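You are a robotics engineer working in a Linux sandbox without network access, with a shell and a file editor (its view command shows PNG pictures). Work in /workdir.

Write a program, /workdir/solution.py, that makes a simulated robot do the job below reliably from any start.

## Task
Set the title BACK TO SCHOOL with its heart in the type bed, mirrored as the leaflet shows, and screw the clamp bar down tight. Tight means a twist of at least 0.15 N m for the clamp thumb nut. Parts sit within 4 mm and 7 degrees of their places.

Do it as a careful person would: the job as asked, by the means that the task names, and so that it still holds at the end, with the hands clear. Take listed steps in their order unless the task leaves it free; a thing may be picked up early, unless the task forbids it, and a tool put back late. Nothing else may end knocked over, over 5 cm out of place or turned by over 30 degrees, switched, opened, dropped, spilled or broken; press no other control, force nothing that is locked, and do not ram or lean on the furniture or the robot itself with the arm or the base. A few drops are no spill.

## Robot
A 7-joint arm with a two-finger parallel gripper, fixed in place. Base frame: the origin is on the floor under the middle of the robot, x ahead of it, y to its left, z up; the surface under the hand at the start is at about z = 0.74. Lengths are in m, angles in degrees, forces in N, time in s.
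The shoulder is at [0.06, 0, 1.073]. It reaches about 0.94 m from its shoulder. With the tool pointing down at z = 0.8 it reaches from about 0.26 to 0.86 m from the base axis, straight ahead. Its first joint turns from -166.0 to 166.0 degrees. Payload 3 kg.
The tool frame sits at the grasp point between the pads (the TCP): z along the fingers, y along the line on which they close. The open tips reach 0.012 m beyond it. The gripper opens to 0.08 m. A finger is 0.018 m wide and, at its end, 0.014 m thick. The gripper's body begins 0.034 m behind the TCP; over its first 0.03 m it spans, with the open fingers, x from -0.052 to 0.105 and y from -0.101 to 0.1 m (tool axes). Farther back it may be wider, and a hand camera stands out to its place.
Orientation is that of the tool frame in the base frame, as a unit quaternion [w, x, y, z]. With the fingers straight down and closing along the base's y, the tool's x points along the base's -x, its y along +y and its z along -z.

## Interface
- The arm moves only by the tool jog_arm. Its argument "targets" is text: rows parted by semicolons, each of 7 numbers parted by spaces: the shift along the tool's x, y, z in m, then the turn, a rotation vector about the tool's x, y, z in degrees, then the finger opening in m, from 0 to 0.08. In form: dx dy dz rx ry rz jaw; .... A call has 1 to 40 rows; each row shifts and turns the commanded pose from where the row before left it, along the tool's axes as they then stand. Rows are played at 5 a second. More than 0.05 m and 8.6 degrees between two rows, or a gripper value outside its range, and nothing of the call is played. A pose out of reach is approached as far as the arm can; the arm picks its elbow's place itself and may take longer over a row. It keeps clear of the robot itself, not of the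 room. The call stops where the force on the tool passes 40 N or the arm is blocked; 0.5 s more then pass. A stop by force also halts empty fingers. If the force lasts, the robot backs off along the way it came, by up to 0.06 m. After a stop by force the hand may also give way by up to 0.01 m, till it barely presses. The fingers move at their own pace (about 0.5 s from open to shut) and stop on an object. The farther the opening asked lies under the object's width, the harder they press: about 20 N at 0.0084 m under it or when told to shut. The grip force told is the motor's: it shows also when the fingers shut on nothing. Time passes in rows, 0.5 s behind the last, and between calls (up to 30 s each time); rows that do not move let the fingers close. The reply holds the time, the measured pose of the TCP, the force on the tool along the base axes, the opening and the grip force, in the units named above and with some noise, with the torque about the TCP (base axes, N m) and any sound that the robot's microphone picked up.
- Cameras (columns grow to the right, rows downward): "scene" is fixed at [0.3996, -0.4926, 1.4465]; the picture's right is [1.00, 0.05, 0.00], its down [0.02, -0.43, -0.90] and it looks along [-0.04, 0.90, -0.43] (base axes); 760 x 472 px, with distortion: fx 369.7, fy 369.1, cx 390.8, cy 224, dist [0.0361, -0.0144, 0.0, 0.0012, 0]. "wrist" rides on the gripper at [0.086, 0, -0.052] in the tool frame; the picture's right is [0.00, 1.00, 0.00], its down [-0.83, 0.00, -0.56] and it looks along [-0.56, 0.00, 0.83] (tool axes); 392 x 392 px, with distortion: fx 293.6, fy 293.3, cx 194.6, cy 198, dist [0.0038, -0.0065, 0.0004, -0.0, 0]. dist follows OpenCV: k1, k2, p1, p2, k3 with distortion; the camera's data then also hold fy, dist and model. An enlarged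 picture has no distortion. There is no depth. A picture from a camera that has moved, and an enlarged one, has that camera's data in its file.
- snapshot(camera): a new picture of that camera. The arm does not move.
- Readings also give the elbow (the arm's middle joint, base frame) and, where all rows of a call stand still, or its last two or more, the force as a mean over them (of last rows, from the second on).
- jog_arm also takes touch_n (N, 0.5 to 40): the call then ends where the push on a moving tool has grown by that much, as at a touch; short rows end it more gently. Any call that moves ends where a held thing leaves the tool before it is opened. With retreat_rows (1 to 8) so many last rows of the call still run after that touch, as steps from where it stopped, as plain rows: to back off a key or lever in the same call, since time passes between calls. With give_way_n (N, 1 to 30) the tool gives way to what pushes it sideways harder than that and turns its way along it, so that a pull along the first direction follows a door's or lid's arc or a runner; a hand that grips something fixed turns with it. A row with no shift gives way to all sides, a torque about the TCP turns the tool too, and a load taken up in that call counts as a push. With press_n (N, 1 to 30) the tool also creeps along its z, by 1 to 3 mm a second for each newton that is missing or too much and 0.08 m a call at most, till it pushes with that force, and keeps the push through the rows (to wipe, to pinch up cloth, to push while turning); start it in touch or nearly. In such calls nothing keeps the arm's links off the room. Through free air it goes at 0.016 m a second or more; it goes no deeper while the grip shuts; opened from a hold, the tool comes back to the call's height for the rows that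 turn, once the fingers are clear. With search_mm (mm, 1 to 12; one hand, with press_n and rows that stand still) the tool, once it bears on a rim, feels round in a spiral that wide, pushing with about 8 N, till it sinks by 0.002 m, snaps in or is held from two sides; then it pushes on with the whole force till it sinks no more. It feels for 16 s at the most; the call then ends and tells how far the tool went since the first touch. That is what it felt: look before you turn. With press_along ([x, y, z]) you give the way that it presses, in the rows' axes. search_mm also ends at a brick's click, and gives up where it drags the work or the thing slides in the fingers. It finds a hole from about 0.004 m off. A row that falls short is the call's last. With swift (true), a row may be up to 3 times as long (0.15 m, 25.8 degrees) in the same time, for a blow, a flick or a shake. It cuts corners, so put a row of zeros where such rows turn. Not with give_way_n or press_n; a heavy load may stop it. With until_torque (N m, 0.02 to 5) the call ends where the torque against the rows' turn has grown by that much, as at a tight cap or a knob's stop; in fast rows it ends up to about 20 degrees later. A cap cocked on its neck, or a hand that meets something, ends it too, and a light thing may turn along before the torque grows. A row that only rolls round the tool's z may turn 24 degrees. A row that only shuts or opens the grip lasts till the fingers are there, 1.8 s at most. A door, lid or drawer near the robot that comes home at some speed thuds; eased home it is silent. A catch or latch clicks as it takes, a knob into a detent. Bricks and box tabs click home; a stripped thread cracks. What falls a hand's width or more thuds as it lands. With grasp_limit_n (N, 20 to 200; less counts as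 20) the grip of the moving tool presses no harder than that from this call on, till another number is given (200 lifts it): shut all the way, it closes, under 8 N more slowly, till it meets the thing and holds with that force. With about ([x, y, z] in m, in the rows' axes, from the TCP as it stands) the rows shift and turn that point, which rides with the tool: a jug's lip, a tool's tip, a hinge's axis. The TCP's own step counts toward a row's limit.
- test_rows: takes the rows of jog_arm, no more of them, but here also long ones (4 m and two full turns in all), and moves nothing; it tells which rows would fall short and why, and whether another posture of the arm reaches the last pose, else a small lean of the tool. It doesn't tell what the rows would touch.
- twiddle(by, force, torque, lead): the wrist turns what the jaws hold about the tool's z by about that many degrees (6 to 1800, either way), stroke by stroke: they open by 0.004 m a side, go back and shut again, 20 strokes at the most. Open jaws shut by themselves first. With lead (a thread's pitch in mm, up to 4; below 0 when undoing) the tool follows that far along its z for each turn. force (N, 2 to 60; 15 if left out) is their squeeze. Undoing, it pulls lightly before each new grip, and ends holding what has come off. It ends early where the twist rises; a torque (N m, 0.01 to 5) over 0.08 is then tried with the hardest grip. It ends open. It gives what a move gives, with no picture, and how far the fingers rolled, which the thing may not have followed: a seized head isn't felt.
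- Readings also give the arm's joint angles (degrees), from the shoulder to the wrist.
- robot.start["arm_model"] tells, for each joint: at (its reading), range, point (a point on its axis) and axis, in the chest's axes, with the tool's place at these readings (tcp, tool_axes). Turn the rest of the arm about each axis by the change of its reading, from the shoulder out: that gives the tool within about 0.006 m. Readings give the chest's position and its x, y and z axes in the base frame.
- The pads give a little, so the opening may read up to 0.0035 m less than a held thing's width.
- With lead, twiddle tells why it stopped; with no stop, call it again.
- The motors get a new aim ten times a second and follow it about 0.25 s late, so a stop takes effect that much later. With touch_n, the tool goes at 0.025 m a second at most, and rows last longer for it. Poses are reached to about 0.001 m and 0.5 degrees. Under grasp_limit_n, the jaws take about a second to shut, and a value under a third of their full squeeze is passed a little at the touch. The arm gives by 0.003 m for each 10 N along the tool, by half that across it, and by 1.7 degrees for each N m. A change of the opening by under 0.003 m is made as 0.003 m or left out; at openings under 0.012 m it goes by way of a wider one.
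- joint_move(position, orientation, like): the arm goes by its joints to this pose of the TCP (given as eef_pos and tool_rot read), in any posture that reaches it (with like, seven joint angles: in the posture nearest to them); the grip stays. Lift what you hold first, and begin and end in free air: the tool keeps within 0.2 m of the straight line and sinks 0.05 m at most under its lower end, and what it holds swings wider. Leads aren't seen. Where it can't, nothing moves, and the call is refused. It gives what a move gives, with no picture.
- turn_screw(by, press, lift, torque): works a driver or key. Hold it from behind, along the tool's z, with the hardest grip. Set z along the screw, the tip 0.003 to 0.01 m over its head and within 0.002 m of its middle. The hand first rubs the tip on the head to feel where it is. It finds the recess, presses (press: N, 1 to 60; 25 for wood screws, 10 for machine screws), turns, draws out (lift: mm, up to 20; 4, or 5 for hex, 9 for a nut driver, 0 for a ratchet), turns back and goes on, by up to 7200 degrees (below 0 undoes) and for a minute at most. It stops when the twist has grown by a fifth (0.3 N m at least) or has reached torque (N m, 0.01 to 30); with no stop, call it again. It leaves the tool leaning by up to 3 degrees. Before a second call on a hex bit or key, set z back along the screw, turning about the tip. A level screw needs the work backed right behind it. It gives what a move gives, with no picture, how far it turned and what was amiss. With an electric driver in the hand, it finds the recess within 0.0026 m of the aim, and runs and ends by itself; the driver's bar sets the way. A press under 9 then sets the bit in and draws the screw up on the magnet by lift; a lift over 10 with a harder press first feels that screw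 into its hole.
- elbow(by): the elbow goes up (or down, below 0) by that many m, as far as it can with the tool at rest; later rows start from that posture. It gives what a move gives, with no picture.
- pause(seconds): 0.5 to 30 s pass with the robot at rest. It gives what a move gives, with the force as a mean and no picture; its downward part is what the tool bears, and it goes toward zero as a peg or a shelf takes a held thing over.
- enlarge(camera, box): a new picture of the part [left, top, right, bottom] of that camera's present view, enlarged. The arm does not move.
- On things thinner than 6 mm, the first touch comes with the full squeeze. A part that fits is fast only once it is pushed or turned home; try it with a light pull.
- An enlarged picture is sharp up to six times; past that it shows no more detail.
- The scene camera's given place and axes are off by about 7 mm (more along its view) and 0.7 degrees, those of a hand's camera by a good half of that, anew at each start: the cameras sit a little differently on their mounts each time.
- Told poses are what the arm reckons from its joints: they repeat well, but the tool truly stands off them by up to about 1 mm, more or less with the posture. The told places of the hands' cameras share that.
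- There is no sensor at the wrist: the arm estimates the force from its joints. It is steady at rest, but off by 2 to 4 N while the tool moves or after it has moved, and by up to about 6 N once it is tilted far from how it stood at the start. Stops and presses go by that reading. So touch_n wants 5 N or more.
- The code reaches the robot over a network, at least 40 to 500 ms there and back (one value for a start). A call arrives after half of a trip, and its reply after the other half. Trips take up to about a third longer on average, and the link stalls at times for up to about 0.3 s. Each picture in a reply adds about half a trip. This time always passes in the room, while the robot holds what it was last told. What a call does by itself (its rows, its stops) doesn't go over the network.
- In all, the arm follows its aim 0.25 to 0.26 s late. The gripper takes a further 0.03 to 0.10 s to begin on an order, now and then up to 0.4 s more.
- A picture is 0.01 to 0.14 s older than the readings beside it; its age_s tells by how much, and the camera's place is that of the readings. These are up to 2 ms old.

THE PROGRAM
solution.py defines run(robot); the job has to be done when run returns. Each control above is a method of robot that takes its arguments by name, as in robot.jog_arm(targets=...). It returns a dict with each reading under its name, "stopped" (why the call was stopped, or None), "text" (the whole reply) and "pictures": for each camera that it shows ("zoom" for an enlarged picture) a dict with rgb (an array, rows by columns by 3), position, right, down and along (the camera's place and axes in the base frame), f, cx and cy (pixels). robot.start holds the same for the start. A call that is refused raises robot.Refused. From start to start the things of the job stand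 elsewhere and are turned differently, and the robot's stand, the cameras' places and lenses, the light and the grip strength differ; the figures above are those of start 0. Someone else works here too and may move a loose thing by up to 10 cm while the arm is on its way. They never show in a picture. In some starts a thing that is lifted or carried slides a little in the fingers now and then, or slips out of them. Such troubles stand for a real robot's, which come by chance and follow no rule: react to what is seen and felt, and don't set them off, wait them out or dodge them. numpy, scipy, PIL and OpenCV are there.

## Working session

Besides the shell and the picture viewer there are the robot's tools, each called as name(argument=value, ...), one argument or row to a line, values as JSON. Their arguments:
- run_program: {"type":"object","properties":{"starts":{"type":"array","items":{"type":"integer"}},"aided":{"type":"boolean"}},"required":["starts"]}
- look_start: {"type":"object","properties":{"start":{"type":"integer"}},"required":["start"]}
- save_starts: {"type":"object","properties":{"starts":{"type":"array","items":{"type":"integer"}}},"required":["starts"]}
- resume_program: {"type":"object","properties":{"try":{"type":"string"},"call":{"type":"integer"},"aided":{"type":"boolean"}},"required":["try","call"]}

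Start 0 reads:
clock: 0.0
eef_pos: [0.0617, 0.4688, 0.9963]
tool_rot: [0.0, 0.001, 1.0, 0.0]
ft_force: [0.0, 0.0, 0.0]
ft_torque: [0.0, 0.0, 0.0]
opening: 0.0801
grip_force: 0.1
joint angles: [67.7, -8.4, 22.0, 139.4, 4.2, 48.4, 86.7]
elbow: [0.0431, 0.0392, 1.3972]
chest position: [0.0001, -0.0001, 1.0729]
chest axes: [[1.0, 0.0, 0.0], [0.0, 1.0, 0.0], [0.0, 0.0, 1.0]]
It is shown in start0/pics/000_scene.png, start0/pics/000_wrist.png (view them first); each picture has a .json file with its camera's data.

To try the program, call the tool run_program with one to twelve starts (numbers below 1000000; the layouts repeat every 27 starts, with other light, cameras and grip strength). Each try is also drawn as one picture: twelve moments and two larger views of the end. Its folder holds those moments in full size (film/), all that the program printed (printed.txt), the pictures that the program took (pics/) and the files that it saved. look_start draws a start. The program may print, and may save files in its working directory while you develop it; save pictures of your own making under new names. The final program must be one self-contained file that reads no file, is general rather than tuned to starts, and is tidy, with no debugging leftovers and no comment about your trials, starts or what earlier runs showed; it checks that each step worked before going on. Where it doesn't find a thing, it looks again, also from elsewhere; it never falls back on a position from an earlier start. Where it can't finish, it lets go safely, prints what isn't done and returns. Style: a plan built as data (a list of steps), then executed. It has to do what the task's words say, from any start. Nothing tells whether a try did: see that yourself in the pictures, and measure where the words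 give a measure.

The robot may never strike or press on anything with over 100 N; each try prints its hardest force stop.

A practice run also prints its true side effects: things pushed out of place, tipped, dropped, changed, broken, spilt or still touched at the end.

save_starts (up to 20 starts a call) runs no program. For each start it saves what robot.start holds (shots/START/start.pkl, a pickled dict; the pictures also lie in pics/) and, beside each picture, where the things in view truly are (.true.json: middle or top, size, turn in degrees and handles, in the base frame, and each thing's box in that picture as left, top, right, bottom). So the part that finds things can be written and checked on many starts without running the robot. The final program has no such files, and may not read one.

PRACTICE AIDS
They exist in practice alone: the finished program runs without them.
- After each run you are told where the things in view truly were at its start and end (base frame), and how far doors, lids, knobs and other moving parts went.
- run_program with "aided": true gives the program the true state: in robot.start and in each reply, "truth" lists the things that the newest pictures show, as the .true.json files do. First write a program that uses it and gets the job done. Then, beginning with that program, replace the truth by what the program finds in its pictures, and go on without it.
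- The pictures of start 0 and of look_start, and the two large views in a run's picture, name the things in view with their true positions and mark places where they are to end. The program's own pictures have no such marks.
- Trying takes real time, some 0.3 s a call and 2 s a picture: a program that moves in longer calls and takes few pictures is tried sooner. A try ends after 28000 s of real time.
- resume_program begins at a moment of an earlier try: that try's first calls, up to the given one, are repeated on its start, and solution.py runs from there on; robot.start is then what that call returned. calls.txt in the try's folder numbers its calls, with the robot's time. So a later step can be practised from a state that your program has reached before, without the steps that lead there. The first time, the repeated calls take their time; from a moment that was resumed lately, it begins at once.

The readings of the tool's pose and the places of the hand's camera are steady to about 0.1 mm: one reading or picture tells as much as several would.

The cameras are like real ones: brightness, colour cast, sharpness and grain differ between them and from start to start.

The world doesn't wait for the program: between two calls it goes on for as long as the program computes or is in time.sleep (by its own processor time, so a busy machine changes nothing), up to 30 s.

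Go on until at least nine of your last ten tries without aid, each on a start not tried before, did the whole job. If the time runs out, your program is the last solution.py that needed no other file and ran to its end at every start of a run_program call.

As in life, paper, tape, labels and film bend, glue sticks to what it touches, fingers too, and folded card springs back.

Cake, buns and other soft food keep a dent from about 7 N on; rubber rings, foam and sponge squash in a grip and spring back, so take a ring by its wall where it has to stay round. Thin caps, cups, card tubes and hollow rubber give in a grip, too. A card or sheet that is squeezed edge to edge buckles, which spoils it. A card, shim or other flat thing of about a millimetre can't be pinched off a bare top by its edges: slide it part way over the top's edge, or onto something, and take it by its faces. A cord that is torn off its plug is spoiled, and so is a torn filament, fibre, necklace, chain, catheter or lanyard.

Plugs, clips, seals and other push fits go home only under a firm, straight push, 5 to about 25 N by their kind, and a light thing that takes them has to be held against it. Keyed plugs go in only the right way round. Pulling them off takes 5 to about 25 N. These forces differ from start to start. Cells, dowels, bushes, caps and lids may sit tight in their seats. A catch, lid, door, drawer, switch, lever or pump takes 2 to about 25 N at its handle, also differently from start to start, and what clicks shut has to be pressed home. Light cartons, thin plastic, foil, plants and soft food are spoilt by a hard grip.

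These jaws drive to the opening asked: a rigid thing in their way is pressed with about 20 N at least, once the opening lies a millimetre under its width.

```bash
cd /workdir && ls -laR . | head -50 && cat start0/pics/*.json && nproc && free -g && python3 -c "import cv2, scipy, numpy; print(cv2.__version__, scipy.__version__, numpy.__version__)"
```

```text
.:
total 16
drwxr-xr-x  4 agent agent 4096 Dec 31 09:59 .
drwxr-xr-x 22 root  root  4096 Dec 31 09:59 ..
drwxr-xr-x  2 agent agent 4096 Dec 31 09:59 pics
drwxr-xr-x  3 agent agent 4096 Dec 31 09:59 start0

./pics:
total 8
drwxr-xr-x 2 agent agent 4096 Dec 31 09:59 .
drwxr-xr-x 4 agent agent 4096 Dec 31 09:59 ..

./start0:
total 12
drwxr-xr-x 3 agent agent 4096 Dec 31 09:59 .
drwxr-xr-x 4 agent agent 4096 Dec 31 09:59 ..
drwxr-xr-x 2 agent agent 4096 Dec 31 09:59 pics

./start0/pics:
total 752
drwxr-xr-x 2 agent agent   4096 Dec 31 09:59 .
drwxr-xr-x 3 agent agent   4096 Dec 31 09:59 ..
-rw-r--r-- 1 agent agent    272 Jan  1  1970 000_scene.json
-rw-r--r-- 1 agent agent 523178 Jan  1  1970 000_scene.png
-rw-r--r-- 1 agent agent    272 Jan  1  1970 000_wrist.json
-rw-r--r-- 1 agent agent 227423 Jan  1  1970 000_wrist.png
{"position": [0.3996, -0.4926, 1.4465], "right": [0.9988, 0.0493, 0.0], "down": [0.021, -0.4256, -0.9047], "along": [-0.0446, 0.9036, -0.4261], "f": 369.7, "cx": 390.8, "cy": 224.0, "fy": 369.1, "dist": [0.0361, -0.0144, 0.0, 0.0012, 0], "model": "radial", "age_s": 0.022}{"position": [-0.0242, 0.4687, 1.0484], "right": [0.0005, 1.0, -0.0004], "down": [0.827, -0.0002, 0.5622], "along": [0.5622, -0.0006, -0.827], "f": 293.6, "cx": 194.6, "cy": 198.0, "fy": 293.3, "dist": [0.0038, -0.0065, 0.0004, -0.0, 0], "model": "radial", "age_s": 0.048}2
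               total        used        free      shared  buff/cache   available
Mem:               3           0           3           0           0           3
Swap:              0           0           0
4.12.0 1.16.1 2.3.5
```

View /workdir/start0/pics/000_scene.png

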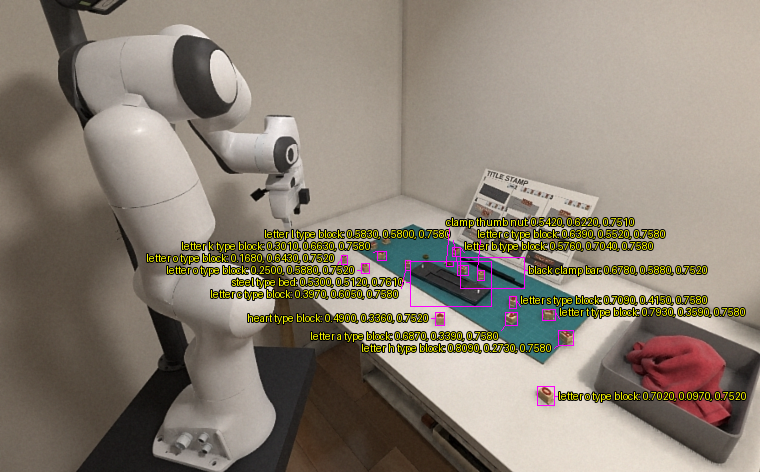

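View /workdir/start0/pics/000_wrist.png

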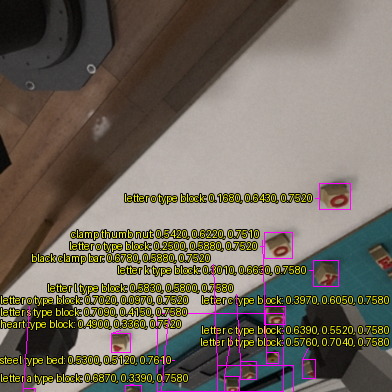

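save_starts(
  starts=[0,1,2,3,4,5,6,7,8,9,10,11,12,13,14,15,16,17,18,19],
)

```text
shots/0: start.pkl, pics/000_scene.true.json, pics/000_wrist.true.json
shots/1: start.pkl, pics/000_scene.true.json, pics/000_wrist.true.json
shots/2: start.pkl, pics/000_scene.true.json, pics/000_wrist.true.json
shots/3: start.pkl, pics/000_scene.true.json, pics/000_wrist.true.json
shots/4: start.pkl, pics/000_scene.true.json, pics/000_wrist.true.json
shots/5: start.pkl, pics/000_scene.true.json, pics/000_wrist.true.json
shots/6: start.pkl, pics/000_scene.true.json, pics/000_wrist.true.json
shots/7: start.pkl, pics/000_scene.true.json, pics/000_wrist.true.json
shots/8: start.pkl, pics/000_scene.true.json, pics/000_wrist.true.json
shots/9: start.pkl, pics/000_scene.true.json, pics/000_wrist.true.json
shots/10: start.pkl, pics/000_scene.true.json, pics/000_wrist.true.json
shots/11: start.pkl, pics/000_scene.true.json, pics/000_wrist.true.json
shots/12: start.pkl, pics/000_scene.true.json, pics/000_wrist.true.json
shots/13: start.pkl, pics/000_scene.true.json, pics/000_wrist.true.json
shots/14: start.pkl, pics/000_scene.true.json, pics/000_wrist.true.json
shots/15: start.pkl, pics/000_scene.true.json, pics/000_wrist.true.json
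shots/16: start.pkl, pics/000_scene.true.json, pics/000_wrist.true.json
shots/17: start.pkl, pics/000_scene.true.json, pics/000_wrist.true.json
shots/18: start.pkl, pics/000_scene.true.json, pics/000_wrist.true.json
shots/19: start.pkl, pics/000_scene.true.json, pics/000_wrist.true.json
```

look_start(
  start=1,
)

```text
clock: 0.0
eef_pos: [0.2447, 0.39, 1.077]
tool_rot: [-0.002, 0.003, 1.0, 0.002]
ft_force: [0.0, 0.0, 0.0]
ft_torque: [0.0, 0.0, 0.0]
opening: 0.08
grip_force: 0.0
joint angles: [63.6, -20.4, 0.9, 139.4, 0.6, 60.8, 64.5]
elbow: [0.044, -0.0292, 1.3979]
chest position: [-0.0003, 0.0, 1.073]
chest axes: [[1.0, 0.0, 0.0], [0.0, 1.0, 0.0], [0.0, 0.0, 1.0]]
pictures: runs/002_start1/pics/000_scene.png, runs/002_start1/pics/000_wrist.png
```

```bash
cd /workdir && ls -R shots/0 && cat shots/0/pics/000_scene.true.json && python3 -c "
import pickle
s=pickle.load(open('shots/0/start.pkl','rb'))
for k,v in s.items():
    if k=='pictures':
        for c,p in v.items(): print(c,{a:(b if a!='rgb' else b.shape) for a,b in p.items()})
    else: print(k,v)
"
```

```text
shots/0:
pics
start.pkl

shots/0/pics:
000_scene.json
000_scene.png
000_scene.true.json
000_wrist.json
000_wrist.png
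000_wrist.true.json
{"time_s": 0.0, "things": [{"name": "steel type bed", "centre": [0.53, 0.512, 0.761], "size": [0.25, 0.092, 0.03], "yaw": 141.0, "tilt": 0, "foot_top_z": [0.746, 0.776], "box": [410, 261, 491, 306]}, {"name": "letter b type block", "centre": [0.576, 0.704, 0.758], "size": [0.016, 0.03, 0.023], "yaw": -39.0, "tilt": 0, "foot_top_z": [0.746, 0.769], "box": [452, 247, 460, 256]}, {"name": "letter a type block", "centre": [0.687, 0.339, 0.758], "size": [0.02, 0.03, 0.023], "yaw": 135.0, "tilt": 0, "foot_top_z": [0.746, 0.769], "box": [505, 312, 517, 325]}, {"name": "letter c type block", "centre": [0.639, 0.552, 0.758], "size": [0.018, 0.03, 0.023], "yaw": 180.0, "tilt": 0, "foot_top_z": [0.746, 0.769], "box": [477, 270, 484, 280]}, {"name": "letter k type block", "centre": [0.301, 0.663, 0.758], "size": [0.02, 0.03, 0.023], "yaw": 76.0, "tilt": 0, "foot_top_z": [0.746, 0.769], "box": [377, 251, 386, 260]}, {"name": "heart type block", "centre": [0.49, 0.336, 0.752], "size": [0.022, 0.03, 0.023], "yaw": -177.0, "tilt": 0, "foot_top_z": [0.74, 0.763], "box": [435, 312, 444, 325]}, {"name": "letter t type block", "centre": [0.793, 0.359, 0.758], "size": [0.018, 0.03, 0.023], "yaw": -100.0, "tilt": 0, "foot_top_z": [0.746, 0.769], "box": [542, 309, 555, 320]}, {"name": "letter o type block", "centre": [0.168, 0.643, 0.752], "size": [0.019, 0.03, 0.023], "yaw": -169.0, "tilt": 0, "foot_top_z": [0.74, 0.763], "box": [341, 255, 347, 264]}, {"name": "letter s type block", "centre": [0.709, 0.415, 0.758], "size": [0.016, 0.03, 0.023], "yaw": -25.0, "tilt": 0, "foot_top_z": [0.746, 0.769], "box": [509, 296, 516, 308]}, {"name": "letter c type block", "centre": [0.397, 0.605, 0.758], "size": [0.018, 0.03, 0.023], "yaw": -179.0, "tilt": 0, "foot_top_z": [0.746, 0.769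], "box": [405, 260, 410, 270]}, {"name": "letter h type block", "centre": [0.809, 0.273, 0.758], "size": [0.02, 0.03, 0.023], "yaw": 29.0, "tilt": 0, "foot_top_z": [0.746, 0.769], "box": [558, 330, 573, 345]}, {"name": "letter o type block", "centre": [0.25, 0.588, 0.752], "size": [0.019, 0.03, 0.023], "yaw": -145.0, "tilt": 0, "foot_top_z": [0.74, 0.763], "box": [361, 263, 369, 273]}, {"name": "letter o type block", "centre": [0.702, 0.097, 0.752], "size": [0.019, 0.03, 0.023], "yaw": -143.0, "tilt": 0, "foot_top_z": [0.74, 0.763], "box": [537, 386, 554, 405]}, {"name": "letter l type block", "centre": [0.583, 0.58, 0.758], "size": [0.016, 0.03, 0.023], "yaw": -122.0, "tilt": 0, "foot_top_z": [0.746, 0.769], "box": [457, 265, 468, 275]}, {"name": "black clamp bar", "centre": [0.678, 0.588, 0.752], "size": [0.24, 0.016, 0.013], "yaw": 136.0, "tilt": 0, "foot_top_z": [0.746, 0.759], "box": [460, 257, 524, 288]}, {"name": "clamp thumb nut", "centre": [0.542, 0.622, 0.751], "size": [0.022, 0.022, 0.011], "yaw": 139.0, "tilt": 0, "foot_top_z": [0.746, 0.757], "box": [446, 261, 453, 266]}]}stopped None
text clock: 0.0
eef_pos: [0.0617, 0.4688, 0.9963]
tool_rot: [0.0, 0.001, 1.0, 0.0]
ft_force: [0.0, 0.0, 0.0]
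ft_torque: [0.0, 0.0, 0.0]
opening: 0.0801
grip_force: 0.1
joint angles: [67.7, -8.4, 22.0, 139.4, 4.2, 48.4, 86.7]
elbow: [0.0431, 0.0392, 1.3972]
chest position: [0.0001, -0.0001, 1.0729]
chest axes: [[1.0, 0.0, 0.0], [0.0, 1.0, 0.0], [0.0, 0.0, 1.0]]
clock 0.0
eef_pos [0.0617, 0.4688, 0.9963]
tool_rot [0.0, 0.001, 1.0, 0.0]
ft_force [0.0, 0.0, 0.0]
ft_torque [0.0, 0.0, 0.0]
opening 0.0801
grip_force 0.1
joint angles [67.7, -8.4, 22.0, 139.4, 4.2, 48.4, 86.7]
elbow [0.0431, 0.0392, 1.3972]
chest position [0.0001, -0.0001, 1.0729]
chest axes [[1.0, 0.0, 0.0], [0.0, 1.0, 0.0], [0.0, 0.0, 1.0]]
scene {'position': array([ 0.3996, -0.4926,  1.4465]), 'right': array([0.9988, 0.0493, 0.    ]), 'down': array([ 0.021 , -0.4256, -0.9047]), 'along': array([-0.0446,  0.9036, -0.4261]), 'f': 369.7, 'cx': 390.8, 'cy': 224.0, 'fy': 369.1, 'dist': array([ 0.0361, -0.0144,  0.    ,  0.0012,  0.    ]), 'model': 'radial', 'age_s': 0.022, 'rgb': (472, 760, 3)}
wrist {'position': array([-0.0242,  0.4687,  1.0484]), 'right': array([ 5.e-04,  1.e+00, -4.e-04]), 'down': array([ 8.270e-01, -2.000e-04,  5.622e-01]), 'along': array([ 5.622e-01, -6.000e-04, -8.270e-01]), 'f': 293.6, 'cx': 194.6, 'cy': 198.0, 'fy': 293.3, 'dist': array([ 0.0038, -0.0065,  0.0004, -0.    ,  0.    ]), 'model': 'radial', 'age_s': 0.048, 'rgb': (392, 392, 3)}
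arm_model {'at': [67.65, -8.36, 21.99, 139.45, 4.21, 48.39, 86.72], 'range': [[-164.0, 164.0], [-99.0, 99.0], [-164.0, 164.0], [6.0, 174.0], [-164.0, 164.0], [-33.0, 179.0], [-209.0, 119.0]], 'point': [[0.06, 0.0, 0.0], [0.06, 0.0, 0.0], [0.0425, -0.0425, 0.3126], [0.0427, 0.0392, 0.3238], [0.0567, 0.3808, 0.1303], [0.0567, 0.3808, 0.1303], [0.0618, 0.4686, 0.0233]], 'axis': [[0.0, 0.0, 1.0], [-0.9249, 0.3802, 0.0], [-0.0553, -0.1345, 0.9894], [-0.9985, 0.0099, -0.0545], [0.0436, 0.7464, -0.664], [-0.9983, 0.0587, 0.0005], [-0.0005, 0.0001, -1.0]], 'slides': [False, False, False, False, False, False, False], 'tcp': [0.0617, 0.4686, -0.0767], 'tool_axes': [[-1.0, 0.0015, 0.0005], [0.0015, 1.0, 0.0001], [-0.0005, 0.0001, -1.0]]}
```

View /workdir/runs/002_start1/pics/000_scene.png

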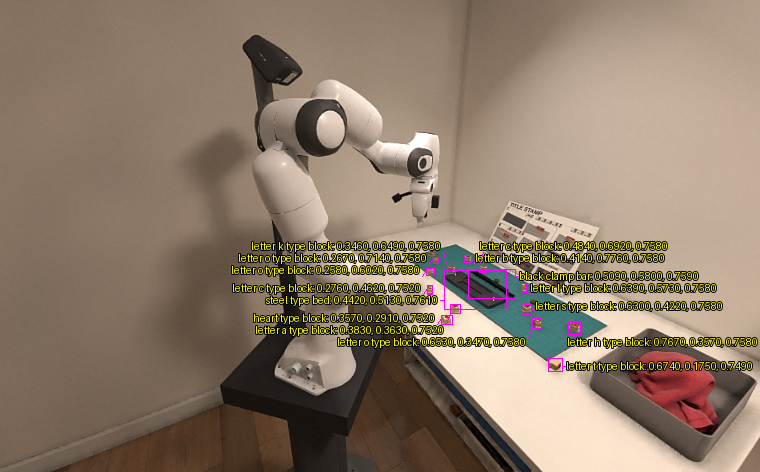

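save_starts(
  starts=[20,21,22,23,24,25,26,27,28,29,54,55],
)

```text
shots/20: start.pkl, pics/000_scene.true.json, pics/000_wrist.true.json
shots/21: start.pkl, pics/000_scene.true.json, pics/000_wrist.true.json
shots/22: start.pkl, pics/000_scene.true.json, pics/000_wrist.true.json
shots/23: start.pkl, pics/000_scene.true.json, pics/000_wrist.true.json
shots/24: start.pkl, pics/000_scene.true.json, pics/000_wrist.true.json
shots/25: start.pkl, pics/000_scene.true.json, pics/000_wrist.true.json
shots/26: start.pkl, pics/000_scene.true.json, pics/000_wrist.true.json
shots/27: start.pkl, pics/000_scene.true.json, pics/000_wrist.true.json
shots/28: start.pkl, pics/000_scene.true.json, pics/000_wrist.true.json
shots/29: start.pkl, pics/000_scene.true.json, pics/000_wrist.true.json
shots/54: start.pkl, pics/000_scene.true.json, pics/000_wrist.true.json
shots/55: start.pkl, pics/000_scene.true.json, pics/000_wrist.true.json
```

```bash
cd /workdir && cat > tab.py <<'E'
import json,pickle,sys,numpy as np
for s in map(int,sys.argv[1:]):
    st=pickle.load(open(f'shots/{s}/start.pkl','rb'))
    t=json.load(open(f'shots/{s}/pics/000_scene.true.json'))['things']
    print('==',s,st['eef_pos'],st['scene']['position'],len(t))
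    for o in t:
        c=o['centre']
        print('  ',o['name'].replace(' type block','').replace('letter ',''),c,o['size'],o['yaw'],o['tilt'],o['foot_top_z'],round(np.hypot(c[0]-.06,c[1]),2), {k:v for k,v in o.items() if k not in('name','centre','size','yaw','tilt','foot_top_z','box')} or '')
E
python3 tab.py 1 2 27 28
```

```text
Traceback (most recent call last):
  File "/workdir/tab.py", line 5, in <module>
    print('==',s,st['eef_pos'],st['scene']['position'],len(t))
                               ~~^^^^^^^^^
KeyError: 'scene'
```

```bash
cd /workdir && cat > tab2.py <<'E'
import json,pickle,sys,numpy as np
for s in list(range(30))+[54,55]:
    st=pickle.load(open(f'shots/{s}/start.pkl','rb'))
    t=json.load(open(f'shots/{s}/pics/000_scene.true.json'))['things']
    bed=[o for o in t if 'bed' in o['name']]
    rs=[np.hypot(o['centre'][0]-.06,o['centre'][1]) for o in t]
    odd=[(o['name'].replace(' type block','').replace('letter ',''),o['tilt'],o['foot_top_z']) for o in t if o['tilt']!=0 or o['foot_top_z'][0]>0.7465 or not any(k in o['name'] for k in('type','clamp'))]
    print(s,len(t),[(b['centre'],b['size'],b['yaw']) for b in bed],'r %.2f %.2f'%(min(rs),max(rs)),odd)
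E
python3 tab2.py
```

```text
0 16 [([0.53, 0.512, 0.761], [0.25, 0.092, 0.03], 141.0)] r 0.55 0.87 []
1 16 [([0.442, 0.513, 0.761], [0.25, 0.092, 0.03], -45.0)] r 0.42 0.85 [('t', 90, [0.74, 0.758]), ('black clamp bar', 0, [0.753, 0.766])]
2 16 [([0.575, 0.05, 0.761], [0.25, 0.092, 0.03], -90.0)] r 0.39 0.70 [('a', 16, [0.74, 0.772]), ('k', 14, [0.74, 0.771]), ('t', 12, [0.74, 0.77]), ('o', 16, [0.74, 0.771]), ('black clamp bar', 0, [0.753, 0.766])]
3 16 [([0.401, 0.417, 0.758], [0.25, 0.092, 0.03], 47.0)] r 0.51 0.84 [('steel type bed', 2, [0.74, 0.777]), ('heart', 11, [0.74, 0.77]), ('h', 13, [0.74, 0.771])]
4 16 [([0.453, 0.297, 0.759], [0.25, 0.092, 0.03], 2.0)] r 0.49 0.80 [('steel type bed', 2, [0.74, 0.778]), ('k', 11, [0.74, 0.77]), ('heart', 12, [0.74, 0.77]), ('black clamp bar', 0, [0.753, 0.766])]
5 16 [([0.326, 0.404, 0.758], [0.25, 0.092, 0.03], -135.0)] r 0.46 0.84 [('steel type bed', 2, [0.74, 0.777]), ('t', 90, [0.74, 0.758]), ('o', 21, [0.74, 0.768]), ('o', 15, [0.74, 0.772]), ('black clamp bar', 0, [0.753, 0.766])]
6 16 [([0.513, -0.086, 0.759], [0.25, 0.092, 0.03], 20.0)] r 0.46 0.71 [('steel type bed', 1, [0.741, 0.777]), ('black clamp bar', 0, [0.753, 0.766])]
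7 16 [([0.477, 0.477, 0.761], [0.25, 0.092, 0.03], -45.0)] r 0.49 0.85 [('o', 21, [0.74, 0.768]), ('h', 90, [0.74, 0.76]), ('black clamp bar', 0, [0.753, 0.766])]
8 16 [([0.513, 0.442, 0.761], [0.25, 0.092, 0.03], -45.0)] r 0.42 0.84 [('black clamp bar', 0, [0.753, 0.766])]
9 16 [([0.558, 0.418, 0.761], [0.25, 0.092, 0.03], -35.0)] r 0.47 0.84 []
10 16 [([0.505, 0.304, 0.759], [0.25, 0.092, 0.03], 82.0)] r 0.39 0.78 [('steel type bed', 1, [0.741, 0.778]), ('o', 12, [0.74, 0.77]), ('black clamp bar', 0, [0.753, 0.766])]
11 16 [([0.538, 0.441, 0.761], [0.25, 0.092, 0.03], -42.0)] r 0.45 0.85 [('o', 12, [0.74, 0.77]), ('c', 19, [0.74, 0.772])]
12 16 [([0.503, -0.08, 0.759], [0.25, 0.092, 0.03], -1.0)] r 0.38 0.73 [('steel type bed', 1, [0.742, 0.776]), ('o', 12, [0.74, 0.77]), ('c', 14, [0.74, 0.77]), ('black clamp bar', 0, [0.753, 0.766])]
13 16 [([0.513, 0.371, 0.761], [0.25, 0.092, 0.03], -45.0)] r 0.42 0.79 [('o', 11, [0.74, 0.769]), ('black clamp bar', 0, [0.753, 0.766])]
14 16 [([0.407, 0.477, 0.761], [0.25, 0.092, 0.03], -45.0)] r 0.38 0.79 [('o', 23, [0.74, 0.769])]
15 16 [([0.499, 0.414, 0.759], [0.25, 0.092, 0.03], 46.0)] r 0.55 0.86 [('steel type bed', 2, [0.74, 0.778]), ('black clamp bar', 0, [0.753, 0.766])]
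16 16 [([0.443, 0.344, 0.759], [0.25, 0.092, 0.03], -99.0)] r 0.51 0.81 [('steel type bed', 2, [0.74, 0.778]), ('black clamp bar', 0, [0.753, 0.766])]
17 16 [([0.575, -0.05, 0.761], [0.25, 0.092, 0.03], -90.0)] r 0.40 0.74 [('a', 90, [0.74, 0.76]), ('t', 23, [0.74, 0.768]), ('black clamp bar', 2, [0.746, 0.767])]
18 16 [([0.451, 0.424, 0.759], [0.25, 0.092, 0.03], -96.0)] r 0.41 0.84 [('steel type bed', 1, [0.741, 0.778]), ('a', 19, [0.74, 0.772])]
19 16 [([0.625, 0.05, 0.761], [0.25, 0.092, 0.03], -90.0)] r 0.39 0.78 [('a', 14, [0.74, 0.771]), ('h', 20, [0.74, 0.772])]
20 16 [([0.442, 0.442, 0.761], [0.25, 0.092, 0.03], -45.0)] r 0.42 0.83 [('t', 13, [0.74, 0.769]), ('c', 90, [0.74, 0.757]), ('black clamp bar', 0, [0.753, 0.766])]
21 16 [([0.341, 0.43, 0.759], [0.25, 0.092, 0.03], -39.0)] r 0.43 0.77 [('steel type bed', 5, [0.739, 0.779]), ('heart', 12, [0.74, 0.77])]
22 16 [([0.625, -0.1, 0.761], [0.25, 0.092, 0.03], -90.0)] r 0.39 0.79 [('h', 90, [0.74, 0.76])]
23 16 [([0.575, -0.15, 0.761], [0.25, 0.092, 0.03], -90.0)] r 0.41 0.76 [('heart', 13, [0.74, 0.771]), ('h', 20, [0.74, 0.773]), ('o', 21, [0.74, 0.773])]
24 16 [([0.663, 0.263, 0.761], [0.25, 0.092, 0.03], 75.0)] r 0.54 0.86 [('k', 13, [0.74, 0.77]), ('heart', 90, [0.74, 0.761]), ('t', 17, [0.74, 0.772]), ('o', 12, [0.74, 0.77]), ('c', 22, [0.74, 0.768])]
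25 16 [([0.301, -0.513, 0.761], [0.25, 0.092, 0.03], -135.0)] r 0.35 0.79 [('black clamp bar', 0, [0.753, 0.766])]
26 16 [([0.442, 0.513, 0.761], [0.25, 0.092, 0.03], -45.0)] r 0.46 0.87 [('k', 90, [0.74, 0.759]), ('c', 16, [0.74, 0.771]), ('o', 22, [0.74, 0.774])]
27 16 [([0.53, 0.512, 0.761], [0.25, 0.092, 0.03], 141.0)] r 0.55 0.87 []
28 16 [([0.442, 0.513, 0.761], [0.25, 0.092, 0.03], -45.0)] r 0.42 0.85 [('t', 90, [0.74, 0.758]), ('black clamp bar', 0, [0.753, 0.766])]
29 16 [([0.575, 0.05, 0.761], [0.25, 0.092, 0.03], -90.0)] r 0.39 0.70 [('a', 16, [0.74, 0.772]), ('k', 14, [0.74, 0.771]), ('t', 12, [0.74, 0.77]), ('o', 16, [0.74, 0.771]), ('black clamp bar', 0, [0.753, 0.766])]
54 16 [([0.53, 0.512, 0.761], [0.25, 0.092, 0.03], 141.0)] r 0.55 0.87 []
55 16 [([0.442, 0.513, 0.761], [0.25, 0.092, 0.03], -45.0)] r 0.42 0.85 [('t', 90, [0.74, 0.758]), ('black clamp bar', 0, [0.753, 0.766])]
```

```bash
cd /workdir && sed -i "s/st\['scene'\]/st['pictures']['scene']/" tab.py && python3 tab.py 1 2 28 5 24
```

```text
== 1 [0.2447, 0.39, 1.077] [ 0.398  -0.6427  1.4471] 16
   steel type bed [0.442, 0.513, 0.761] [0.25, 0.092, 0.03] -45.0 0 [0.746, 0.776] 0.64 
   b [0.414, 0.776, 0.758] [0.016, 0.03, 0.023] 74.0 0 [0.746, 0.769] 0.85 
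   a [0.383, 0.363, 0.752] [0.02, 0.03, 0.023] -63.0 0 [0.74, 0.763] 0.49 
   c [0.484, 0.692, 0.758] [0.018, 0.03, 0.023] -92.0 0 [0.746, 0.769] 0.81 
   k [0.346, 0.649, 0.758] [0.02, 0.03, 0.023] -111.0 0 [0.746, 0.769] 0.71 
   heart [0.357, 0.291, 0.752] [0.022, 0.03, 0.023] -61.0 0 [0.74, 0.763] 0.42 
   t [0.674, 0.175, 0.749] [0.018, 0.03, 0.023] 143.0 90 [0.74, 0.758] 0.64 
   o [0.267, 0.714, 0.758] [0.019, 0.03, 0.023] -166.0 0 [0.746, 0.769] 0.74 
   s [0.63, 0.422, 0.758] [0.016, 0.03, 0.023] -54.0 0 [0.746, 0.769] 0.71 
   c [0.276, 0.462, 0.752] [0.018, 0.03, 0.023] -166.0 0 [0.74, 0.763] 0.51 
   h [0.767, 0.357, 0.758] [0.02, 0.03, 0.023] -119.0 0 [0.746, 0.769] 0.79 
   o [0.258, 0.602, 0.758] [0.019, 0.03, 0.023] -32.0 0 [0.746, 0.769] 0.63 
   o [0.653, 0.347, 0.758] [0.019, 0.03, 0.023] 10.0 0 [0.746, 0.769] 0.69 
   l [0.639, 0.573, 0.758] [0.016, 0.03, 0.023] -3.0 0 [0.746, 0.769] 0.81 
   black clamp bar [0.509, 0.58, 0.759] [0.24, 0.016, 0.013] -45.0 0 [0.753, 0.766] 0.73 
   clamp thumb nut [0.538, 0.606, 0.751] [0.022, 0.022, 0.011] -24.0 0 [0.746, 0.757] 0.77 
== 2 [0.4672, 0.1329, 1.0559] [ 0.3975 -0.6454  1.4437] 16
   steel type bed [0.575, 0.05, 0.761] [0.25, 0.092, 0.03] -90.0 0 [0.746, 0.776] 0.52 
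   b [0.74, -0.054, 0.758] [0.016, 0.03, 0.023] 58.0 0 [0.746, 0.769] 0.68 
   a [0.492, -0.155, 0.756] [0.02, 0.03, 0.023] -120.0 16 [0.74, 0.772] 0.46 
   c [0.719, -0.178, 0.758] [0.018, 0.03, 0.023] -98.0 0 [0.746, 0.769] 0.68 
   k [0.489, 0.133, 0.755] [0.02, 0.03, 0.023] 113.0 14 [0.74, 0.771] 0.45 
   heart [0.668, -0.303, 0.758] [0.022, 0.03, 0.023] 163.0 0 [0.746, 0.769] 0.68 
   t [0.511, -0.344, 0.755] [0.018, 0.03, 0.023] -24.0 12 [0.74, 0.77] 0.57 
   o [0.435, 0.386, 0.752] [0.019, 0.03, 0.023] 164.0 0 [0.74, 0.763] 0.54 
   s [0.652, -0.173, 0.758] [0.016, 0.03, 0.023] -94.0 0 [0.746, 0.769] 0.62 
   c [0.377, 0.228, 0.752] [0.018, 0.03, 0.023] -48.0 0 [0.74, 0.763] 0.39 
   h [0.67, -0.254, 0.758] [0.02, 0.03, 0.023] -97.0 0 [0.746, 0.769] 0.66 
   o [0.491, 0.179, 0.755] [0.019, 0.03, 0.023] 138.0 16 [0.74, 0.771] 0.47 
   o [0.624, -0.232, 0.758] [0.019, 0.03, 0.023] 127.0 0 [0.746, 0.769] 0.61 
   l [0.707, 0.27, 0.758] [0.016, 0.03, 0.023] 117.0 0 [0.746, 0.769] 0.7 
   black clamp bar [0.67, 0.05, 0.759] [0.24, 0.016, 0.013] -90.0 0 [0.753, 0.766] 0.61 
   clamp thumb nut [0.728, 0.143, 0.751] [0.022, 0.022, 0.011] -115.0 0 [0.746, 0.757] 0.68 
== 28 [0.5178, 0.0675, 0.9956] [0.2243 0.5012 1.4431] 16
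   steel type bed [0.442, 0.513, 0.761] [0.25, 0.092, 0.03] -45.0 0 [0.746, 0.776] 0.64 
   b [0.414, 0.776, 0.758] [0.016, 0.03, 0.023] 74.0 0 [0.746, 0.769] 0.85 
   a [0.383, 0.363, 0.752] [0.02, 0.03, 0.023] -63.0 0 [0.74, 0.763] 0.49 
   c [0.484, 0.692, 0.758] [0.018, 0.03, 0.023] -92.0 0 [0.746, 0.769] 0.81 
   k [0.346, 0.649, 0.758] [0.02, 0.03, 0.023] -111.0 0 [0.746, 0.769] 0.71 
   heart [0.357, 0.291, 0.752] [0.022, 0.03, 0.023] -61.0 0 [0.74, 0.763] 0.42 
   t [0.674, 0.175, 0.749] [0.018, 0.03, 0.023] 143.0 90 [0.74, 0.758] 0.64 
   o [0.267, 0.714, 0.758] [0.019, 0.03, 0.023] -166.0 0 [0.746, 0.769] 0.74 
   s [0.63, 0.422, 0.758] [0.016, 0.03, 0.023] -54.0 0 [0.746, 0.769] 0.71 
   c [0.276, 0.462, 0.752] [0.018, 0.03, 0.023] -166.0 0 [0.74, 0.763] 0.51 
   h [0.767, 0.357, 0.758] [0.02, 0.03, 0.023] -119.0 0 [0.746, 0.769] 0.79 
   o [0.258, 0.602, 0.758] [0.019, 0.03, 0.023] -32.0 0 [0.746, 0.769] 0.63 
   o [0.653, 0.347, 0.758] [0.019, 0.03, 0.023] 10.0 0 [0.746, 0.769] 0.69 
   l [0.639, 0.573, 0.758] [0.016, 0.03, 0.023] -3.0 0 [0.746, 0.769] 0.81 
   black clamp bar [0.509, 0.58, 0.759] [0.24, 0.016, 0.013] -45.0 0 [0.753, 0.766] 0.73 
   clamp thumb nut [0.538, 0.606, 0.751] [0.022, 0.022, 0.011] -24.0 0 [0.746, 0.757] 0.77 
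== 5 [0.3624, 0.3222, 1.0706] [ 0.2235 -0.6433  1.447 ] 16
   steel type bed [0.326, 0.404, 0.758] [0.25, 0.092, 0.03] -135.0 2 [0.74, 0.777] 0.48 
   b [0.402, 0.771, 0.758] [0.016, 0.03, 0.023] -12.0 0 [0.746, 0.769] 0.84 
   a [0.434, 0.355, 0.758] [0.02, 0.03, 0.023] -157.0 0 [0.746, 0.769] 0.52 
   c [0.503, 0.44, 0.758] [0.018, 0.03, 0.023] 137.0 0 [0.746, 0.769] 0.62 
   k [0.202, 0.611, 0.758] [0.02, 0.03, 0.023] -50.0 0 [0.746, 0.769] 0.63 
   heart [0.533, 0.285, 0.758] [0.022, 0.03, 0.023] -150.0 0 [0.746, 0.769] 0.55 
   t [0.72, 0.208, 0.749] [0.018, 0.03, 0.023] 121.0 90 [0.74, 0.758] 0.69 
   o [0.332, 0.559, 0.758] [0.019, 0.03, 0.023] 175.0 0 [0.746, 0.769] 0.62 
   s [0.554, 0.544, 0.758] [0.016, 0.03, 0.023] 150.0 0 [0.746, 0.769] 0.73 
   c [0.224, 0.484, 0.752] [0.018, 0.03, 0.023] 82.0 0 [0.74, 0.763] 0.51 
   h [0.504, 0.12, 0.752] [0.02, 0.03, 0.023] 28.0 0 [0.74, 0.763] 0.46 
   o [0.123, 0.631, 0.754] [0.019, 0.03, 0.023] 155.0 21 [0.74, 0.768] 0.63 
   o [0.658, 0.162, 0.756] [0.019, 0.03, 0.023] -105.0 15 [0.74, 0.772] 0.62 
   l [0.366, 0.735, 0.758] [0.016, 0.03, 0.023] 98.0 0 [0.746, 0.769] 0.8 
   black clamp bar [0.482, 0.537, 0.759] [0.24, 0.016, 0.013] -45.0 0 [0.753, 0.766] 0.68 
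   clamp thumb nut [0.541, 0.403, 0.751] [0.022, 0.022, 0.011] 149.0 0 [0.746, 0.757] 0.63 
== 24 [0.334, 0.4496, 1.088] [ 0.0557 -0.6447  1.4476] 16
   steel type bed [0.663, 0.263, 0.761] [0.25, 0.092, 0.03] 75.0 0 [0.746, 0.776] 0.66 
   b [0.723, 0.428, 0.758] [0.016, 0.03, 0.023] -124.0 0 [0.746, 0.769] 0.79 
   a [0.66, -0.122, 0.758] [0.02, 0.03, 0.023] 92.0 0 [0.746, 0.769] 0.61 
   c [0.842, 0.086, 0.758] [0.018, 0.03, 0.023] 21.0 0 [0.746, 0.769] 0.79 
   k [0.585, 0.537, 0.755] [0.02, 0.03, 0.023] -108.0 13 [0.74, 0.77] 0.75 
   heart [0.616, -0.155, 0.751] [0.022, 0.03, 0.023] 95.0 90 [0.74, 0.761] 0.58 
   t [0.592, 0.099, 0.756] [0.018, 0.03, 0.023] -52.0 17 [0.74, 0.772] 0.54 
   o [0.584, 0.441, 0.755] [0.019, 0.03, 0.023] -47.0 12 [0.74, 0.77] 0.68 
   s [0.839, 0.165, 0.758] [0.016, 0.03, 0.023] 119.0 0 [0.746, 0.769] 0.8 
   c [0.583, 0.581, 0.754] [0.018, 0.03, 0.023] -149.0 22 [0.74, 0.768] 0.78 
   h [0.756, -0.1, 0.758] [0.02, 0.03, 0.023] -43.0 0 [0.746, 0.769] 0.7 
   o [0.689, 0.481, 0.758] [0.019, 0.03, 0.023] 28.0 0 [0.746, 0.769] 0.79 
   o [0.76, -0.038, 0.758] [0.019, 0.03, 0.023] -168.0 0 [0.746, 0.769] 0.7 
   l [0.809, 0.397, 0.758] [0.016, 0.03, 0.023] -91.0 0 [0.746, 0.769] 0.85 
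   black clamp bar [0.855, 0.32, 0.752] [0.24, 0.016, 0.013] 87.0 0 [0.746, 0.759] 0.86 
   clamp thumb nut [0.811, 0.235, 0.751] [0.022, 0.022, 0.011] 65.0 0 [0.746, 0.757] 0.79 
```

```bash
cd /workdir && mkdir -p v && cat > mont.py <<'E'
import pickle,numpy as np,cv2,json
for k,grp in enumerate([range(0,9),range(9,18),range(18,27)]):
    ims=[]
    for s in grp:
        st=pickle.load(open(f'shots/{s}/start.pkl','rb'))
        im=st['pictures']['scene']['rgb'][:,:,::-1].copy()
        im=cv2.resize(im,(640,400))
        cv2.putText(im,str(s),(10,30),0,1,(0,255,255),2)
        ims.append(im)
        p=st['pictures']['scene'];w=st['pictures']['wrist']
        print(s,st['eef_pos'],st['tool_rot'],p['position'],p['f'],p['rgb'].shape,w['f'],w['rgb'].shape,np.round(w['position']-st['eef_pos'],3),w['along'],st['chest position'])
    cv2.imwrite(f'v/m{k}.png',np.vstack([np.hstack(ims[i:i+3]) for i in (0,3,6)]))
E
python3 mont.py
```

```text
0 [0.0617, 0.4688, 0.9963] [0.0, 0.001, 1.0, 0.0] [ 0.3996 -0.4926  1.4465] 369.7 (472, 760, 3) 293.6 (392, 392, 3) [-0.086 -0.     0.052] [ 5.622e-01 -6.000e-04 -8.270e-01] [0.0001, -0.0001, 1.0729]
1 [0.2447, 0.39, 1.077] [-0.002, 0.003, 1.0, 0.002] [ 0.398  -0.6427  1.4471] 314.7 (472, 760, 3) 293.6 (392, 392, 3) [-0.086  0.001  0.052] [ 5.601e-01 -8.000e-04 -8.283e-01] [-0.0003, 0.0, 1.073]
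2 [0.4672, 0.1329, 1.0559] [0.0, -0.002, 1.0, -0.001] [ 0.3975 -0.6454  1.4437] 340.0 (472, 760, 3) 293.6 (392, 392, 3) [-0.086  0.     0.052] [ 0.5625  0.002  -0.8268] [-0.0001, -0.0, 1.073]
3 [0.4271, 0.258, 1.0762] [0.0, 0.0, 1.0, 0.0] [ 0.0504 -0.4931  1.4455] 317.9 (472, 760, 3) 293.6 (392, 392, 3) [-0.087  0.     0.052] [ 5.629e-01  6.000e-04 -8.266e-01] [-0.0003, -0.0, 1.0729]
4 [0.4509, 0.2721, 1.068] [0.0, 0.0, 1.0, 0.0] [ 0.4044 -0.6436  1.4474] 352.3 (472, 760, 3) 293.6 (392, 392, 3) [-0.087 -0.     0.052] [ 0.5632  0.0021 -0.8264] [0.0003, -0.0001, 1.0733]
5 [0.3624, 0.3222, 1.0706] [0.0, 0.0, 1.0, -0.001] [ 0.2235 -0.6433  1.447 ] 309.5 (472, 760, 3) 293.6 (392, 392, 3) [-0.086  0.     0.052] [ 5.618e-01 -6.000e-04 -8.273e-01] [-0.0001, 0.0, 1.073]
6 [0.3945, -0.2336, 1.0203] [0.0, 0.0, 1.0, 0.0] [0.4039 0.4953 1.2846] 322.4 (472, 760, 3) 293.6 (392, 392, 3) [-0.086  0.     0.052] [ 5.622e-01 -8.000e-04 -8.270e-01] [0.0, -0.0002, 1.073]
7 [0.4741, 0.0812, 1.022] [0.0, 0.0, 1.0, 0.0] [0.2241 0.4993 1.443 ] 301.5 (472, 760, 3) 293.6 (392, 392, 3) [-0.086 -0.     0.052] [ 0.5618 -0.0014 -0.8273] [0.0001, -0.0, 1.0729]
8 [0.4339, 0.2129, 1.011] [0.001, 0.0, 1.0, 0.0] [0.2214 0.4966 1.2827] 280.7 (472, 760, 3) 293.6 (392, 392, 3) [-0.087  0.001  0.052] [ 0.5636  0.0012 -0.8261] [0.0, 0.0001, 1.0731]
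9 [0.1637, 0.3612, 1.0681] [0.0, 0.0, 1.0, 0.0] [ 0.2227 -0.4951  1.4441] 312.2 (472, 760, 3) 293.6 (392, 392, 3) [-0.086 -0.     0.052] [ 0.5637  0.0013 -0.8261] [-0.0001, 0.0, 1.073]
10 [0.1163, 0.518, 1.0642] [0.0, 0.001, 1.0, 0.0] [0.3979 0.6469 1.4428] 364.8 (472, 760, 3) 293.6 (392, 392, 3) [-0.087  0.     0.052] [ 0.5614 -0.0023 -0.8276] [0.0, -0.0, 1.073]
11 [0.218, 0.3253, 1.0399] [0.0, 0.0, 1.0, -0.001] [0.0551 0.6497 1.4436] 393.3 (472, 760, 3) 293.6 (392, 392, 3) [-0.086 -0.     0.052] [ 0.5622 -0.0009 -0.827 ] [0.0002, 0.0001, 1.0731]
12 [0.4412, 0.0819, 1.0071] [0.0, 0.0, 1.0, 0.0] [ 0.0586 -0.4948  1.2821] 356.1 (472, 760, 3) 293.6 (392, 392, 3) [-0.086  0.001  0.052] [ 5.624e-01  4.000e-04 -8.269e-01] [-0.0001, 0.0002, 1.073]
13 [0.0715, 0.5531, 1.0746] [0.0, 0.0, 1.0, 0.0] [ 0.403  -0.4939  1.4456] 375.2 (472, 760, 3) 293.6 (392, 392, 3) [-0.086  0.001  0.052] [ 0.5623  0.     -0.8269] [-0.0, 0.0, 1.0729]
14 [0.3726, 0.1291, 1.0364] [0.0, 0.0, 1.0, 0.0] [0.2243 0.6476 1.2835] 274.8 (472, 760, 3) 293.6 (392, 392, 3) [-0.087  0.     0.052] [ 5.615e-01  7.000e-04 -8.275e-01] [0.0, -0.0003, 1.073]
15 [0.5172, 0.2138, 0.9944] [0.0, -0.001, 1.0, 0.0] [0.0555 0.6505 1.444 ] 304.2 (472, 760, 3) 293.6 (392, 392, 3) [-0.086 -0.     0.052] [ 5.627e-01  2.000e-04 -8.266e-01] [-0.0, -0.0001, 1.0731]
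16 [0.1618, 0.3628, 1.0734] [0.0, 0.0, 1.0, 0.0] [ 0.3966 -0.4937  1.4461] 305.2 (472, 760, 3) 293.6 (392, 392, 3) [-0.086 -0.     0.052] [ 5.626e-01  6.000e-04 -8.267e-01] [0.0001, -0.0002, 1.0729]
17 [0.4191, 0.2445, 1.0412] [0.0, 0.0, 1.0, 0.0] [ 0.4014 -0.6447  1.444 ] 339.5 (472, 760, 3) 293.6 (392, 392, 3) [-0.086  0.     0.052] [ 0.5624 -0.0012 -0.8269] [0.0, 0.0001, 1.0728]
18 [0.3523, 0.4351, 1.0886] [0.0, 0.001, 1.0, 0.0] [ 0.4036 -0.4949  1.4447] 363.3 (472, 760, 3) 293.6 (392, 392, 3) [-0.086  0.     0.052] [ 5.624e-01 -8.000e-04 -8.269e-01] [0.0001, -0.0001, 1.073]
19 [0.446, -0.1906, 1.0443] [0.0, 0.0, 1.0, 0.0] [ 0.0522 -0.6426  1.2872] 362.6 (472, 760, 3) 293.6 (392, 392, 3) [-0.087 -0.001  0.052] [ 5.631e-01 -5.000e-04 -8.264e-01] [-0.0001, 0.0, 1.073]
20 [0.4088, 0.3829, 0.9914] [0.0, 0.0, 1.0, 0.001] [ 0.4004 -0.4942  1.4443] 408.9 (472, 760, 3) 293.6 (392, 392, 3) [-0.086 -0.     0.052] [ 5.629e-01 -1.000e-04 -8.265e-01] [-0.0001, -0.0001, 1.0728]
21 [0.3631, 0.3214, 1.0398] [0.0, 0.0, 1.0, 0.0] [0.0555 0.6478 1.2844] 329.5 (472, 760, 3) 293.6 (392, 392, 3) [-0.087 -0.     0.052] [ 5.622e-01  3.000e-04 -8.270e-01] [-0.0, 0.0002, 1.0729]
22 [0.3788, -0.1715, 1.0577] [0.0, -0.002, 1.0, 0.0] [ 0.0567 -0.6488  1.4456] 348.3 (472, 760, 3) 293.6 (392, 392, 3) [-0.086 -0.     0.052] [ 0.5631  0.0018 -0.8264] [0.0002, 0.0002, 1.0729]
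23 [0.366, -0.3172, 1.0839] [-0.001, -0.003, 1.0, 0.001] [ 0.0566 -0.6492  1.2853] 360.3 (472, 760, 3) 293.6 (392, 392, 3) [-0.087 -0.001  0.052] [ 0.5608  0.0051 -0.828 ] [-0.0, 0.0001, 1.073]
24 [0.334, 0.4496, 1.088] [0.0, 0.0, 1.0, 0.0] [ 0.0557 -0.6447  1.4476] 394.3 (472, 760, 3) 293.6 (392, 392, 3) [-0.086 -0.001  0.052] [ 0.5627  0.     -0.8267] [0.0001, -0.0001, 1.073]
25 [0.266, -0.3406, 1.0346] [0.0, 0.0, 1.0, 0.0] [ 0.0511 -0.6492  1.4419] 274.8 (472, 760, 3) 293.6 (392, 392, 3) [-0.086 -0.001  0.052] [ 0.5622 -0.001  -0.827 ] [-0.0, -0.0, 1.073]
26 [0.1796, 0.3454, 1.0815] [0.0, 0.0, 1.0, 0.0] [0.2202 0.648  1.4421] 307.4 (472, 760, 3) 293.6 (392, 392, 3) [-0.086  0.     0.052] [ 0.564   0.0022 -0.8258] [0.0, 0.0, 1.073]
```

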